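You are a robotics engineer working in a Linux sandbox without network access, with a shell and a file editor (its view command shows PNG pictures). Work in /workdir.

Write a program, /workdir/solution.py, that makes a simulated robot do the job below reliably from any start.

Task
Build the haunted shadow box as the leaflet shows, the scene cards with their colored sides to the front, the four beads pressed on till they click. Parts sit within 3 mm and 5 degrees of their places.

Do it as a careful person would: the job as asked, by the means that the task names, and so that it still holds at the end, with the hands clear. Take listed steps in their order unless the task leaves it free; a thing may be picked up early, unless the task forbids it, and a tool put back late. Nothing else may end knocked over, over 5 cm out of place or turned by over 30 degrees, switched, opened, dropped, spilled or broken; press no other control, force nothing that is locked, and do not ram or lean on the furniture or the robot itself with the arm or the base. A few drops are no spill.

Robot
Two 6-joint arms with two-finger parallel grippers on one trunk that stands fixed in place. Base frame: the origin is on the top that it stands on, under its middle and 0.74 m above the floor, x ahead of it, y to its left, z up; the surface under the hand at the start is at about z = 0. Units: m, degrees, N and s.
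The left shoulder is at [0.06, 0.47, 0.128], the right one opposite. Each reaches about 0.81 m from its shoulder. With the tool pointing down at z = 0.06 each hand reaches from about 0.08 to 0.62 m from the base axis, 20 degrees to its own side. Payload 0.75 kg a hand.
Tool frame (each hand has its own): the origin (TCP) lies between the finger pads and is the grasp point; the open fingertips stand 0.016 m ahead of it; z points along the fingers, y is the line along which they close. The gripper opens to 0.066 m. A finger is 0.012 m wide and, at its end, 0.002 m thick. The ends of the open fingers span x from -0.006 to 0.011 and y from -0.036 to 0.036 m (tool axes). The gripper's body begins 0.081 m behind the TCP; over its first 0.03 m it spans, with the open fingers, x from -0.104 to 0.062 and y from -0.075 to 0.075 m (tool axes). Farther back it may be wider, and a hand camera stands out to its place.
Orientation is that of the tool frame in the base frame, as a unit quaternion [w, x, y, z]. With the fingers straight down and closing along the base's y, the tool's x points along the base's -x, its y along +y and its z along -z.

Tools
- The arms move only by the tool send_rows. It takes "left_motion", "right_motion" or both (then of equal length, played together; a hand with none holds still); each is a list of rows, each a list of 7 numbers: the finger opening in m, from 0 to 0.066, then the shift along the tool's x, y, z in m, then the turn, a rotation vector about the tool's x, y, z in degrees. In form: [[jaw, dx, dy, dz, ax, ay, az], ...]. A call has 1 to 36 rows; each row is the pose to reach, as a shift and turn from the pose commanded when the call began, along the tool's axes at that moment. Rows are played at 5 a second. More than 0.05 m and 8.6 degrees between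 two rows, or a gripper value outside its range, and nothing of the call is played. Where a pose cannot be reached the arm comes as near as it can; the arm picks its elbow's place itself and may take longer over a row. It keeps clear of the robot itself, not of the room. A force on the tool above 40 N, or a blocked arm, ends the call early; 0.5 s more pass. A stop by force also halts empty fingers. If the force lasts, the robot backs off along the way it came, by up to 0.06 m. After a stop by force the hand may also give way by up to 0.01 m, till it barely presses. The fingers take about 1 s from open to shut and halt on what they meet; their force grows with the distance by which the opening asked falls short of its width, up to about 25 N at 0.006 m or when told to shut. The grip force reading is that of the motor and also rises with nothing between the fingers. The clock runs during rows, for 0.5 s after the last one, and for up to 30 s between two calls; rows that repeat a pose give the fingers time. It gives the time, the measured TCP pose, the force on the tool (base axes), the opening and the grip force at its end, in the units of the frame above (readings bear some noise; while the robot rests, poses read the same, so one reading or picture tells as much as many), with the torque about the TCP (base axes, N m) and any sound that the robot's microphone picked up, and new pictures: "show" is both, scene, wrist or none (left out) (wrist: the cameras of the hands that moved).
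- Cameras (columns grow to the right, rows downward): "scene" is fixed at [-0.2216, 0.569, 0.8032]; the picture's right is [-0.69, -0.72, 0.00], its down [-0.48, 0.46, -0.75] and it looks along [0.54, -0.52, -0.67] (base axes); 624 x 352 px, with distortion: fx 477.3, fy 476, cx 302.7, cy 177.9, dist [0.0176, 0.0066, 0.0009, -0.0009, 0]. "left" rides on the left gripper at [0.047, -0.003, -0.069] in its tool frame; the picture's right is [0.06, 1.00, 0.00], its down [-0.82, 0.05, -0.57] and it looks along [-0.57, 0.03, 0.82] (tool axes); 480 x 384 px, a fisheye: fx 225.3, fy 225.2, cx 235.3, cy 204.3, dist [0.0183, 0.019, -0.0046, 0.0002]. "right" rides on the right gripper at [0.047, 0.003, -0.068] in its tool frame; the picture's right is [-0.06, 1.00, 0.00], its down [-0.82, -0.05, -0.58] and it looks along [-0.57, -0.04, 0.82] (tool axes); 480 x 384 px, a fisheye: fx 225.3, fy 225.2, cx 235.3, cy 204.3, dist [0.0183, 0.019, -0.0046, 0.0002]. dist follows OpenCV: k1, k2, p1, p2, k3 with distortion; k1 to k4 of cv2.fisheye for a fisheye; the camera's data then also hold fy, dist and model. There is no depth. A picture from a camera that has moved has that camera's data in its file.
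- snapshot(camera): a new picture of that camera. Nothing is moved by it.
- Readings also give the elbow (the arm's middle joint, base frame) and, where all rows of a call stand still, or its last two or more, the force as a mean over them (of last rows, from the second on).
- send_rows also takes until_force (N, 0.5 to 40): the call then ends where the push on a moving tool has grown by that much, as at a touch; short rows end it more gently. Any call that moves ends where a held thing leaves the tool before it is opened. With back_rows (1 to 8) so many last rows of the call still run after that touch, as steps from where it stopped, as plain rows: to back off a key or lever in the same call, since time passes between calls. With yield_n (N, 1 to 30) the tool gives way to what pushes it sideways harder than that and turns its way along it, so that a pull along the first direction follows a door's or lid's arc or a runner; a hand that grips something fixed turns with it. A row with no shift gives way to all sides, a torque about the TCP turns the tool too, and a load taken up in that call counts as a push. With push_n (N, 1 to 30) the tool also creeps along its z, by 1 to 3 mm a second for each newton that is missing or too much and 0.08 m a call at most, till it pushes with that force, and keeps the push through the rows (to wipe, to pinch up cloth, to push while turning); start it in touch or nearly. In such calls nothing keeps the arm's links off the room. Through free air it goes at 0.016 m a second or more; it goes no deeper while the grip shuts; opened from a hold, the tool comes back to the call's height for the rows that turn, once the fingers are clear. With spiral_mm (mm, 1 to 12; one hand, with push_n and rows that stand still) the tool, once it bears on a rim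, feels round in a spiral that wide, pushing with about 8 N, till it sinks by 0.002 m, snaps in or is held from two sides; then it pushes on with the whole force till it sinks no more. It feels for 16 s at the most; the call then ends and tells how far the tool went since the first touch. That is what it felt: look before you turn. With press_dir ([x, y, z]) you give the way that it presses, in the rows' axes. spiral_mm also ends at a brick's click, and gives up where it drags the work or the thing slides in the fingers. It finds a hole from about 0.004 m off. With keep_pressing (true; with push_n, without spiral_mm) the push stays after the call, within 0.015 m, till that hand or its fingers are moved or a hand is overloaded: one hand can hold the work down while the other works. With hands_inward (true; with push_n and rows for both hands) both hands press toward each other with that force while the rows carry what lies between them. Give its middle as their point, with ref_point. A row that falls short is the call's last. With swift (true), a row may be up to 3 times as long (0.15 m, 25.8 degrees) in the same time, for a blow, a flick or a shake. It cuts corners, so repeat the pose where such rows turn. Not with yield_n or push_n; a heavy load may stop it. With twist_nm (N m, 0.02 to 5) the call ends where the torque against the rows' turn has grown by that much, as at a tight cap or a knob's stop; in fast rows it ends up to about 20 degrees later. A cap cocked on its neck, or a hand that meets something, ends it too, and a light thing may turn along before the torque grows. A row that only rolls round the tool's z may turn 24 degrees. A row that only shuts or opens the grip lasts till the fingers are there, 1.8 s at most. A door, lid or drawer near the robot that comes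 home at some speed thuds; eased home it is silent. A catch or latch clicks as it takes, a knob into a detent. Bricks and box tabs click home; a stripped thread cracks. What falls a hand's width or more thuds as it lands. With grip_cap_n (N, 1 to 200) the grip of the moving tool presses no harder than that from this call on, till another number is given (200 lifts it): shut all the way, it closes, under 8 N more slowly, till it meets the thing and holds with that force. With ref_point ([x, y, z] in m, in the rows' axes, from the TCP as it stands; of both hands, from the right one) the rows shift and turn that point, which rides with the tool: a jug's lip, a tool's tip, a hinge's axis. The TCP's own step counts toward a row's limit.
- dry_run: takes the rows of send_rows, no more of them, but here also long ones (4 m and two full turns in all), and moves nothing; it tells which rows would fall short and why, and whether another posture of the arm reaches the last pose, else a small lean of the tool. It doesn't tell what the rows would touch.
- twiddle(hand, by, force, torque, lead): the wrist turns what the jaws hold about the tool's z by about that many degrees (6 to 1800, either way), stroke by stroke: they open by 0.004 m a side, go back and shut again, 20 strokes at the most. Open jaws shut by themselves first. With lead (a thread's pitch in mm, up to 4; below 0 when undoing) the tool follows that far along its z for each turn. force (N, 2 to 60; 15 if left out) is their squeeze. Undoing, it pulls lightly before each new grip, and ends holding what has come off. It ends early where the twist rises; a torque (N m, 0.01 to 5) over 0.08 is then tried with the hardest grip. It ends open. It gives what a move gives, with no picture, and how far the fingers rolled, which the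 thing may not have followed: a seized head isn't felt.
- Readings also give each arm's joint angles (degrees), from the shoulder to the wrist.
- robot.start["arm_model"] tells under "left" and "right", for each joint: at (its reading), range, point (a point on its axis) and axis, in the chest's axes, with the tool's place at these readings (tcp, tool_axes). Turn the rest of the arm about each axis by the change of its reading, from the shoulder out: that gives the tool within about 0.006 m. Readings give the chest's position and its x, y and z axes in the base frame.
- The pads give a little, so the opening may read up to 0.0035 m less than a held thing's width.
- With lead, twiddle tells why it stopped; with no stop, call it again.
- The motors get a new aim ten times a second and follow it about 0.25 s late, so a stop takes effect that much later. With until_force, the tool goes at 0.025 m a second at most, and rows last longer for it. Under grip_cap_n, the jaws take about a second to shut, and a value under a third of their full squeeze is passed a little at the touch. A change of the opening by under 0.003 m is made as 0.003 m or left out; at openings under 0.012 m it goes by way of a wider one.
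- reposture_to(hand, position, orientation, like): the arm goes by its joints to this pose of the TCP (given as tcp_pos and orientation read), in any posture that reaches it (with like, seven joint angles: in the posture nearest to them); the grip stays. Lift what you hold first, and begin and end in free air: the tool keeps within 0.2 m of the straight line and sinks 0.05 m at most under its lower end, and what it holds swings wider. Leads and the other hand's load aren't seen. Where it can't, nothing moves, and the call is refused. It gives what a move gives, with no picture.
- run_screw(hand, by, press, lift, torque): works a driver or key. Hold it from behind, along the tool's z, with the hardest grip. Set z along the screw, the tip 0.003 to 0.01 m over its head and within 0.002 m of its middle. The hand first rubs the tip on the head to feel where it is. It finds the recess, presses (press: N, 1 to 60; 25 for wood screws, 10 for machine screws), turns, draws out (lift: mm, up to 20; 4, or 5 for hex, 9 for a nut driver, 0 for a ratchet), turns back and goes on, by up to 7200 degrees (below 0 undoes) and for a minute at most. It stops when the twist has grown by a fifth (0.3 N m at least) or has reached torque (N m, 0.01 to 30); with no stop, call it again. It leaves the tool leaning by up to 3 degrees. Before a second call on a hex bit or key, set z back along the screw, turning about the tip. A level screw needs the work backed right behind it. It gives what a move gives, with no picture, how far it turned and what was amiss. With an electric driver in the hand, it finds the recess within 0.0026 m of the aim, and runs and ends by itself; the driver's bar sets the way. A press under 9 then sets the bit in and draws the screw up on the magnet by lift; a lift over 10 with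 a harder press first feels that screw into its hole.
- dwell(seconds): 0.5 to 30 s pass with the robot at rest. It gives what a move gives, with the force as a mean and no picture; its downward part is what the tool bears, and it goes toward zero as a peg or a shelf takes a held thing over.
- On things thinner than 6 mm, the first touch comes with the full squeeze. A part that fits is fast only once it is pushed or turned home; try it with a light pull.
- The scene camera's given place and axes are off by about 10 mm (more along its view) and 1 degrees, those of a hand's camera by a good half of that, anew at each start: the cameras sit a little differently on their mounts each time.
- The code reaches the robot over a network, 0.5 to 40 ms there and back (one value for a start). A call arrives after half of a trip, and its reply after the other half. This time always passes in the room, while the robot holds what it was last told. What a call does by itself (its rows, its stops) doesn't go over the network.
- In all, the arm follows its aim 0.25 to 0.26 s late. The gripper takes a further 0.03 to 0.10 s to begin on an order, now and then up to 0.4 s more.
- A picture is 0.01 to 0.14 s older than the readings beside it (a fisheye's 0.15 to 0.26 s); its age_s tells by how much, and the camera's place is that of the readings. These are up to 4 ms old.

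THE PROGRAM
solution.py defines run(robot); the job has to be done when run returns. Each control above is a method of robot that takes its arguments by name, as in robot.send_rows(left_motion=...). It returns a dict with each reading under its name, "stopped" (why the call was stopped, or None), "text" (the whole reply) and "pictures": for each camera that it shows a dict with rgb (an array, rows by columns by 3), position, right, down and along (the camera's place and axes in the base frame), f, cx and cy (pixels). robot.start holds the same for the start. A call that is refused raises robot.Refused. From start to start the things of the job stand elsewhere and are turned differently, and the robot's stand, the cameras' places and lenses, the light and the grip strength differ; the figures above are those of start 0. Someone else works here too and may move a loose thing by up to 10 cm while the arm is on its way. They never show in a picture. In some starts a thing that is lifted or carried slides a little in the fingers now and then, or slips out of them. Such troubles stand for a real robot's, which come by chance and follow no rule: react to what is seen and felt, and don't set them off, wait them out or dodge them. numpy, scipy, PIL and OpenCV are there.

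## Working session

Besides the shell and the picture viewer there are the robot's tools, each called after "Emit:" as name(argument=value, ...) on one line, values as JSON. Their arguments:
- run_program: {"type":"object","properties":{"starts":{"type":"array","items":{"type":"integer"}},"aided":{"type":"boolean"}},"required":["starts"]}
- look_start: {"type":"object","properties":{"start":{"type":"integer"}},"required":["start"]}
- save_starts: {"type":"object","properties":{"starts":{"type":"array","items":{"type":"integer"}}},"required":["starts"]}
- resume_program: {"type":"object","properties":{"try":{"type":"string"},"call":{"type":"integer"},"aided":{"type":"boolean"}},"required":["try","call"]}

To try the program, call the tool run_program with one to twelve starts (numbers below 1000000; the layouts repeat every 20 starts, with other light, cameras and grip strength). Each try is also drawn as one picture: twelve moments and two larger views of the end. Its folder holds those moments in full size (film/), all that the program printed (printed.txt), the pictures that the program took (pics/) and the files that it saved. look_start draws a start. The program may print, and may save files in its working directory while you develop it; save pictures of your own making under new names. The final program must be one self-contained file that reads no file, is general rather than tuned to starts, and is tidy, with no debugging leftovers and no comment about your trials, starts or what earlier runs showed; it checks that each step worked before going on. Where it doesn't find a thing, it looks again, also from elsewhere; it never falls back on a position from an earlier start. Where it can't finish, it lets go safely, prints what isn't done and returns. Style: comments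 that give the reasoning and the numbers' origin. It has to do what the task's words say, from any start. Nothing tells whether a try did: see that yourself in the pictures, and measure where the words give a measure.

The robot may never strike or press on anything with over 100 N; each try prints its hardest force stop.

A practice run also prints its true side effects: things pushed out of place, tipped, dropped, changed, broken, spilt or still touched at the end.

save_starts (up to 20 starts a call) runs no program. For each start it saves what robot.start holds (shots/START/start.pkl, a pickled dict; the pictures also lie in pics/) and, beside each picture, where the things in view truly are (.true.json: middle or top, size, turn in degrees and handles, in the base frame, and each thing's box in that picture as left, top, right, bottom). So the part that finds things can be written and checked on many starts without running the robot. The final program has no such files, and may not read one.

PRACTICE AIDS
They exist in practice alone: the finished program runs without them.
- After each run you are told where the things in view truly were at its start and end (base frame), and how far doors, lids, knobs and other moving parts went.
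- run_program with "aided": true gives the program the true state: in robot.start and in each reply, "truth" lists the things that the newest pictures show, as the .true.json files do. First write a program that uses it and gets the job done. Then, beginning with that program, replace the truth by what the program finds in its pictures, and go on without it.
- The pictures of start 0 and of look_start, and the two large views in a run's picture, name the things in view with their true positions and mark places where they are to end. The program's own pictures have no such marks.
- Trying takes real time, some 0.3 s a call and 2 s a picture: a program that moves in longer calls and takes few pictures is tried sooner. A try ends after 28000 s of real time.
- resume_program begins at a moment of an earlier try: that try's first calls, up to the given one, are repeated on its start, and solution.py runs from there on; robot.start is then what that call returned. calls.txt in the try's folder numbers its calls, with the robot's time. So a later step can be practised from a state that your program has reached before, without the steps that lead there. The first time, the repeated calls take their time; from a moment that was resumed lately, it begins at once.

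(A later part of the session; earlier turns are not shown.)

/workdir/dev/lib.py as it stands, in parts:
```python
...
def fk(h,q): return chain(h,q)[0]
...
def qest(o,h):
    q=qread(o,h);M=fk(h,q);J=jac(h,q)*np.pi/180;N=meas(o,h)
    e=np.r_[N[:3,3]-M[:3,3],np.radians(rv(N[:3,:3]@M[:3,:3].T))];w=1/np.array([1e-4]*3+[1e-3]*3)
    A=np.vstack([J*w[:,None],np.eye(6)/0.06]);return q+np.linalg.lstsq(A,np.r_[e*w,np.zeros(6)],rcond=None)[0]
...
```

```bash
cd /workdir
cd dev; cat > t_sag.py <<'EOF'
from devv import *
import glob
d=pickle.load(open('../shots/0/start.pkl','rb'));print(d['arm_model']['right'])
def grav(q):
    a=np.radians([q[1],q[1]+q[2],q[1]+q[2]+q[4]]);s=np.sin(a)
    w=s[2]*.1*1.0;e=w+s[1]*.3*1.3;return np.array([0,e+np.sin(a[0]+.196)*.306*2.2,e,0,w,0])
for f in sorted(glob.glob('../runs/006*/rec.pkl')+glob.glob('../runs/005*/rec.pkl')):
    rec=pickle.load(open(f,'rb'));print(f,len(rec),len(rec[0]),sorted(set(str(r[0]) for r in rec))[:30])
    try:
      for h in ('left','right'):
        R=[r for r in rec if r[1]==h]
        if len(R)<10: continue
        C=np.array([r[2] for r in R]);Q=np.array([lib.qest(r[3],h) for r in R]);G=np.array([grav(q) for q in Q]);E=Q-C;D=np.diff(C,axis=0,prepend=C[:1])
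        for j in range(6):
            k=np.abs(D[:,j])>[.6,1.6,.8,.5,.6,.8][j]
            if k.sum()<5: continue
            s=np.sign(D[k,j]);A=np.c_[np.ones(k.sum()),G[k,j],s,s*np.abs(G[k,j])];x=np.linalg.lstsq(np.vstack([A,.01*np.eye(4)]),np.r_[E[k,j],0,0,0,0],rcond=None)[0]
            print(h,j,k.sum(),x,(A@x-E[k,j]).std().round(3),G[k,j].min().round(2),G[k,j].max().round(2))
    except Exception as e: print(e)
for st in (0,7):
  rec=pickle.load(open(f'../runs/008_start{st}/rec.pkl','rb'))
  for r in rec[:32]: print(r[0],(lib.fk('right',r[2])[:3,3]*1000),np.array(r[3]['right_tcp_pos'])*1000,lib.qest(r[3],'right')-r[2])
  break
EOF
python t_sag.py
```

```text
{'at': [36.08, -11.68, 0.0, 85.2, 0.03, 107.61, 35.85], 'range': [[-175.0, 175.0], [-104.0, 70.0], [0.0, 0.0], [2.0, 178.0], [-175.0, 175.0], [-105.0, 126.0], [-175.0, 175.0]], 'point': [[0.06, -0.47, -0.048], [0.06, -0.47, 0.0], [0.06, -0.47, 0.0], [0.0581, -0.4714, 0.3059], [0.2131, -0.3585, 0.3626], [0.2906, -0.302, 0.391], [0.2888, -0.3032, 0.2862]], 'axis': [[0.0, 0.0, 1.0], [-0.5889, 0.8082, 0.0], [0.0, 0.0, 0.0], [-0.5889, 0.8082, 0.0], [0.775, 0.5647, 0.2836], [-0.589, 0.8081, 0.0006], [-0.0163, -0.0112, -0.9998]], 'slides': [False, False, False, False, False, False, False], 'tcp': [0.2874, -0.3042, 0.1913], 'tool_axes': [[-0.9999, -0.0032, 0.0156], [-0.0034, 0.9999, -0.0112], [-0.0155, -0.0112, -0.9998]]}
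../runs/005_start0/rec.pkl 154 3 ['left', 'right']
The truth value of an array with more than one element is ambiguous. Use a.any() or a.all()
../runs/006_start0/rec.pkl 74 3 ['ramp', 'rep', 'slow']
The truth value of an array with more than one element is ambiguous. Use a.any() or a.all()
../runs/006_start5/rec.pkl 74 3 ['ramp', 'rep', 'slow']
The truth value of an array with more than one element is ambiguous. Use a.any() or a.all()
jit0.0001 [ 130. -170.  120.] [ 127.7 -173.5  114.2] [ 0.29  0.5   0.65 -0.03  0.08  0.53]
jit0.0001 [ 130.  -170.   120.1] [ 127.6 -173.5  114.3] [ 0.31  0.49  0.66 -0.02  0.07  0.54]
jit0.0001 [ 130. -170.  120.] [ 127.6 -173.5  114.3] [ 0.31  0.5   0.62 -0.02  0.11  0.54]
jit0.0001 [ 130.  -170.   120.1] [ 127.7 -173.4  114.3] [ 0.3   0.52  0.62 -0.03  0.09  0.53]
jit0.0001 [ 130. -170.  120.] [ 127.7 -173.4  114.4] [ 0.3   0.5   0.6  -0.03  0.12  0.53]
jit0.0001 [ 130.  -170.   120.1] [ 127.7 -173.3  114.5] [ 0.3   0.51  0.6  -0.03  0.1   0.54]
jit0.0001 [ 130. -170.  120.] [ 127.8 -173.3  114.5] [ 0.29  0.5   0.58 -0.03  0.12  0.53]
jit0.0001 [ 130.  -170.   120.1] [ 127.8 -173.2  114.6] [ 0.29  0.51  0.57 -0.03  0.1   0.53]
jit0.0003 [ 130. -170.  120.] [ 127.9 -173.2  114.7] [ 0.28  0.49  0.55 -0.04  0.13  0.53]
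jit0.0003 [ 130.  -170.   120.3] [ 127.9 -173.1  114.7] [ 0.28  0.53  0.58 -0.04  0.07  0.53]
jit0.0003 [ 130. -170.  120.] [ 127.9 -172.9  115. ] [ 0.29  0.51  0.48 -0.03  0.17  0.53]
jit0.0003 [ 130.  -170.   120.3] [ 127.9 -172.9  115. ] [ 0.29  0.53  0.51 -0.03  0.11  0.53]
jit0.0003 [ 130. -170.  120.] [ 128.  -172.8  115.1] [ 0.28  0.51  0.46 -0.04  0.17  0.53]
jit0.0003 [ 130.  -170.   120.3] [ 128.  -172.8  115.1] [ 0.26  0.53  0.49 -0.02  0.11  0.47]
jit0.0003 [ 130. -170.  120.] [ 128.  -172.9  115.1] [ 0.28  0.52  0.44 -0.06  0.22  0.48]
jit0.0003 [ 130.  -170.   120.3] [ 128.  -172.9  115.2] [ 0.26  0.53  0.48 -0.04  0.17  0.47]
jit0.001 [ 130. -170.  120.] [ 128.1 -172.8  115.3] [ 0.25  0.51  0.42 -0.05  0.23  0.47]
jit0.001 [ 130. -170.  121.] [ 128.  -173.4  115.4] [ 0.26  0.58  0.52 -0.07  0.24  0.47]
jit0.001 [ 130. -170.  120.] [ 128.3 -173.   115. ] [ 0.2   0.58  0.39 -0.04  0.29  0.5 ]
jit0.001 [ 130. -170.  121.] [ 128.6 -173.1  115. ] [ 0.15  0.65  0.52 -0.04  0.09  0.47]
jit0.001 [ 130. -170.  120.] [ 129.2 -173.1  115.3] [ 0.04  0.55  0.36 -0.05  0.31  0.37]
jit0.001 [ 130. -170.  121.] [ 129.2 -173.1  115.3] [ 0.04  0.61  0.51 -0.05  0.07  0.37]
jit0.001 [ 130. -170.  120.] [ 129.4 -172.6  115.2] [ 0.05  0.58  0.35 -0.1   0.18  0.39]
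jit0.001 [ 130. -170.  121.] [ 129.4 -172.6  115.2] [ 0.05  0.66  0.48 -0.1  -0.02  0.39]
jit0.003 [ 130. -170.  120.] [ 129.4 -172.6  115.3] [ 0.05  0.55  0.37 -0.09  0.15  0.38]
jit0.003 [ 130. -170.  123.] [ 129.2 -173.6  115.4] [ 0.04  0.77  0.73 -0.08 -0.12  0.37]
jit0.003 [ 130. -170.  120.] [ 129.3 -173.1  115.4] [ 0.03  0.57  0.33 -0.07  0.36  0.37]
jit0.003 [ 130. -170.  123.] [ 129.1 -174.3  115.6] [ 0.05  0.71  0.75 -0.11  0.05  0.33]
jit0.003 [ 130. -170.  120.] [ 129.4 -173.1  115.5] [ 0.01  0.52  0.36 -0.06  0.31  0.36]
jit0.003 [ 130. -170.  123.] [ 129.1 -174.2  115.6] [ 0.04  0.74  0.71 -0.09  0.09  0.38]
jit0.003 [ 130. -170.  120.] [ 129.4 -173.   115.6] [ 0.02  0.52  0.34 -0.06  0.32  0.36]
jit0.003 [ 130. -170.  123.] [ 129.4 -173.5  115.7] [ 0.01  0.75  0.68 -0.09 -0.07  0.36]
```

```bash
cd /workdir/dev; cat > t_sag.py <<'EOF'
from devv import *
import glob
def grav(q):
    a=np.radians([q[1],q[1]+q[2],q[1]+q[2]+q[4]]);s=np.sin(a)
    w=s[2]*.1*1.0;e=w+s[1]*.3*1.3;return np.array([0,e+np.sin(a[0]+.196)*.306*2.2,e,0,w,0])
rec=pickle.load(open('../runs/005_start0/rec.pkl','rb'));print([type(x) for x in rec[0]],np.shape(rec[0][1]))
for h in ('left','right'):
    R=[r for r in rec if r[0]==h]
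    C=np.array([r[1] for r in R]);Q=np.array([lib.qest(r[2],h) for r in R]);G=np.array([grav(q) for q in Q]);E=Q-C;D=np.diff(C,axis=0,prepend=C[:1])
    for j in range(6):
        k=np.abs(D[:,j])>[.6,1.6,.8,.5,.6,.8][j]
        if k.sum()<5: continue
        s=np.sign(D[k,j]);A=np.c_[np.ones(k.sum()),G[k,j],s,s*np.abs(G[k,j])];x=np.linalg.lstsq(np.vstack([A,.01*np.eye(4)]),np.r_[E[k,j],0,0,0,0],rcond=None)[0]
        print(h,j,k.sum(),x,(A@x-E[k,j]).std().round(3),G[k,j].min().round(2),G[k,j].max().round(2))
rec=pickle.load(open('../runs/006_start0/rec.pkl','rb'))
for r in rec[:74:1]: 
    h='right';print(r[0],np.array(r[1]).round(2),lib.qest(r[2],h)-r[1])
EOF
python t_sag.py
```

```text
[<class 'str'>, <class 'numpy.ndarray'>, <class 'dict'>] (6,)
left 0 31 [ 0.    0.   -0.17  0.  ] 0.12 0.0 0.0
left 2 12 [ -4.75  11.88  13.52 -32.82] 0.459 0.41 0.44
left 3 51 [-0.04  0.   -0.11  0.  ] 0.167 0.0 0.0
left 4 41 [ 0.25  1.64  0.12 -5.29] 0.264 0.02 0.05
left 5 34 [ 0.05  0.   -0.28  0.  ] 0.157 0.0 0.0
right 0 23 [ 0.01  0.   -0.19  0.  ] 0.146 0.0 0.0
right 2 12 [ 0.58 -0.02  0.34 -1.53] 0.38 0.41 0.43
right 3 49 [-0.03  0.   -0.12  0.  ] 0.155 0.0 0.0
right 4 47 [ 0.03  3.21  0.15 -9.52] 0.201 0.02 0.05
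right 5 40 [-0.01  0.   -0.32  0.  ] 0.192 0.0 0.0
ramp [55.05 15.12 68.12  0.1  80.1   0.1 ] [ 0.01  0.49  0.92 -0.1   0.11  0.26]
ramp [55.1  15.24 68.24  0.2  80.2   0.2 ] [-0.09  0.54  0.72  0.09  0.16 -0.15]
ramp [55.15 15.36 68.36  0.3  80.3   0.3 ] [-0.12  0.65  0.56  0.18  0.23 -0.24]
ramp [55.2  15.48 68.48  0.4  80.4   0.4 ] [-0.17  0.55  0.49  0.1  -0.15 -0.39]
ramp [55.25 15.6  68.6   0.5  80.5   0.5 ] [-0.2   0.59  0.39 -0.09  0.21 -0.43]
ramp [55.3  15.72 68.72  0.6  80.6   0.6 ] [-0.26  0.52  0.31 -0.01 -0.08 -0.54]
ramp [55.35 15.84 68.84  0.7  80.7   0.7 ] [-0.28  0.41  0.23 -0.1  -0.13 -0.09]
ramp [55.4  15.96 68.96  0.8  80.8   0.8 ] [-0.2   0.57  0.24 -0.18  0.3  -0.12]
ramp [55.45 16.08 69.08  0.9  80.9   0.9 ] [-0.25  0.5   0.42 -0.17 -0.2  -0.18]
ramp [55.5 16.2 69.2  1.  81.   1. ] [-0.3   0.38  0.38 -0.01 -0.07 -0.26]
ramp [55.55 16.32 69.32  1.1  81.1   1.1 ] [-0.2   0.33  0.57  0.1  -0.21 -0.29]
ramp [55.6  16.44 69.44  1.2  81.2   1.2 ] [-0.21  0.35  0.44 -0.12 -0.24 -0.37]
ramp [55.65 16.56 69.56  1.3  81.3   1.3 ] [-0.22  0.73  0.3   0.19  0.09 -0.43]
ramp [55.7  16.68 69.68  1.4  81.4   1.4 ] [-0.27  0.64  0.18  0.12 -0.11 -0.48]
ramp [55.75 16.8  69.8   1.5  81.5   1.5 ] [-0.19  0.49  0.33 -0.07 -0.21 -0.46]
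ramp [55.8  16.92 69.92  1.6  81.6   1.6 ] [-0.23  0.36  0.29  0.02 -0.23 -0.29]
ramp [55.85 17.04 70.04  1.7  81.7   1.7 ] [-0.16  0.63  0.25 -0.14  0.17 -0.25]
ramp [55.9  17.16 70.16  1.8  81.8   1.8 ] [-0.18  0.61  0.1   0.03  0.16 -0.39]
ramp [55.95 17.28 70.28  1.9  81.9   1.9 ] [-0.21  0.48  0.15 -0.06 -0.13 -0.49]
ramp [56.  17.4 70.4  2.  82.   2. ] [-0.26  0.43  0.29  0.18 -0.03 -0.6 ]
ramp [55.95 17.28 70.28  1.9  81.9   1.9 ] [-0.2   0.73  0.4   0.13  0.13 -0.49]
ramp [55.9  17.16 70.16  1.8  81.8   1.8 ] [-0.15  0.87  0.55  0.08  0.2  -0.39]
ramp [55.85 17.04 70.04  1.7  81.7   1.7 ] [-0.1   0.98  0.63 -0.1   0.02 -0.28]
ramp [55.8  16.92 69.92  1.6  81.6   1.6 ] [-0.05  1.09  0.79  0.07 -0.15 -0.18]
ramp [55.75 16.8  69.8   1.5  81.5   1.5 ] [-0.01  1.2   0.86 -0.07  0.05 -0.03]
ramp [55.7  16.68 69.68  1.4  81.4   1.4 ] [0.03 1.34 0.89 0.02 0.08 0.07]
ramp [55.65 16.56 69.56  1.3  81.3   1.3 ] [ 0.08  1.42  0.8  -0.15  0.2   0.12]
ramp [55.6  16.44 69.44  1.2  81.2   1.2 ] [ 0.12  1.56  0.75 -0.03  0.19  0.19]
ramp [55.55 16.32 69.32  1.1  81.1   1.1 ] [0.12 1.65 0.85 0.09 0.25 0.35]
ramp [55.5 16.2 69.2  1.  81.   1. ] [0.15 1.77 0.88 0.2  0.11 0.41]
ramp [55.45 16.08 69.08  0.9  80.9   0.9 ] [ 0.16  1.86  0.7   0.13  0.26 -0.01]
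ramp [55.4  15.96 68.96  0.8  80.8   0.8 ] [ 0.06  1.94  0.81  0.19  0.24 -0.04]
ramp [55.35 15.84 68.84  0.7  80.7   0.7 ] [ 0.06  1.7   0.84 -0.06  0.19  0.05]
ramp [55.3  15.72 68.72  0.6  80.6   0.6 ] [0.12 1.82 0.78 0.02 0.36 0.16]
ramp [55.25 15.6  68.6   0.5  80.5   0.5 ] [0.18 1.9  0.52 0.12 0.55 0.26]
ramp [55.2  15.48 68.48  0.4  80.4   0.4 ] [ 0.2   1.99  0.56 -0.07  0.61  0.36]
ramp [55.15 15.36 68.36  0.3  80.3   0.3 ] [0.23 1.79 0.62 0.07 0.26 0.47]
ramp [55.1  15.24 68.24  0.2  80.2   0.2 ] [ 0.26  1.73  0.74 -0.03  0.17  0.11]
ramp [55.05 15.12 68.12  0.1  80.1   0.1 ] [0.16 1.65 0.82 0.15 0.21 0.13]
ramp [55. 15. 68. -0. 80. -0.] [ 0.18  1.78  0.9  -0.06  0.26  0.2 ]
ramp [54.95 14.88 67.88 -0.1  79.9  -0.1 ] [0.25 1.84 0.67 0.01 0.39 0.31]
ramp [54.9  14.76 67.76 -0.2  79.8  -0.2 ] [ 0.26  1.66  0.7  -0.13  0.34  0.39]
ramp [54.85 14.64 67.64 -0.3  79.7  -0.3 ] [ 0.33  1.64  0.84 -0.05 -0.04  0.52]
ramp [54.8  14.52 67.52 -0.4  79.6  -0.4 ] [ 0.28  1.48  0.93 -0.15 -0.14  0.53]
ramp [54.75 14.4  67.4  -0.5  79.5  -0.5 ] [ 0.3   1.6   1.   -0.02  0.11  0.62]
ramp [54.7  14.28 67.28 -0.6  79.4  -0.6 ] [ 0.34  1.67  1.01 -0.05  0.2   0.25]
ramp [54.65 14.16 67.16 -0.7  79.3  -0.7 ] [0.12 1.8  0.74 0.16 0.33 0.09]
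ramp [54.6  14.04 67.04 -0.8  79.2  -0.8 ] [ 0.15  1.79  0.84 -0.02  0.35  0.19]
ramp [54.55 13.92 66.92 -0.9  79.1  -0.9 ] [ 0.19  1.51  0.81  0.1  -0.14  0.31]
ramp [54.5 13.8 66.8 -1.  79.  -1. ] [0.26 1.63 0.78 0.03 0.26 0.42]
rep [55. 15. 68.  0. 80.  0.] [-0.23  0.43  0.66 -0.03 -0.29 -0.49]
rep [57. 18. 71.  2. 82.  2.] [-0.51  0.47  0.4  -0.12 -0.32 -0.72]
rep [55. 15. 68.  0. 80.  0.] [ 0.12  1.5   1.4   0.01 -0.01  0.24]
rep [57. 18. 71.  2. 82.  2.] [-0.22  0.56  0.28 -0.13  0.25 -0.39]
rep [55. 15. 68.  0. 80.  0.] [0.16 1.86 0.94 0.12 0.42 0.21]
rep [57. 18. 71.  2. 82.  2.] [-0.29  0.59 -0.28 -0.16  0.09 -0.6 ]
rep [55. 15. 68.  0. 80.  0.] [0.15 1.8  0.31 0.   0.79 0.21]
rep [57. 18. 71.  2. 82.  2.] [-0.28  0.19  0.6  -0.02 -0.32 -0.55]
rep [55. 15. 68.  0. 80.  0.] [-0.18  1.54  1.    0.09  0.1  -0.19]
rep [57. 18. 71.  2. 82.  2.] [-0.42  0.5  -0.5   0.11  0.5  -0.76]
rep [55. 15. 68.  0. 80.  0.] [0.12 1.65 1.12 0.07 0.15 0.06]
rep [57. 18. 71.  2. 82.  2.] [-0.03  0.19  0.51 -0.1  -0.18 -0.05]
slow [55. 15. 68.  0. 80.  0.] [0.09 1.85 0.58 0.11 0.4  0.18]
slow [57. 18. 71.  2. 82.  2.] [-0.24  0.44  0.18 -0.16 -0.31 -0.34]
slow [55. 15. 68.  0. 80.  0.] [0.19 1.82 0.66 0.09 0.35 0.2 ]
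slow [57. 18. 71.  2. 82.  2.] [-0.33  0.24  0.81 -0.01 -0.23 -0.27]
slow [55. 15. 68.  0. 80.  0.] [ 0.07  1.87  0.7   0.26  0.47 -0.01]
slow [57. 18. 71.  2. 82.  2.] [-0.38  0.09  0.71  0.03 -0.53 -0.33]
slow [55. 15. 68.  0. 80.  0.] [0.15 1.64 1.12 0.21 0.39 0.2 ]
slow [57. 18. 71.  2. 82.  2.] [-0.16  0.43  0.13  0.02  0.32 -0.08]
slow [55. 15. 68.  0. 80.  0.] [-0.01  1.6   1.02  0.29  0.29  0.02]
slow [57. 18. 71.  2. 82.  2.] [-0.15  0.23  0.44 -0.06 -0.16 -0.1 ]
slow [55. 15. 68.  0. 80.  0.] [ 0.24  1.22  1.5   0.11 -0.31  0.32]
slow [57. 18. 71.  2. 82.  2.] [-0.32  0.4   0.37  0.   -0.13 -0.34]
```

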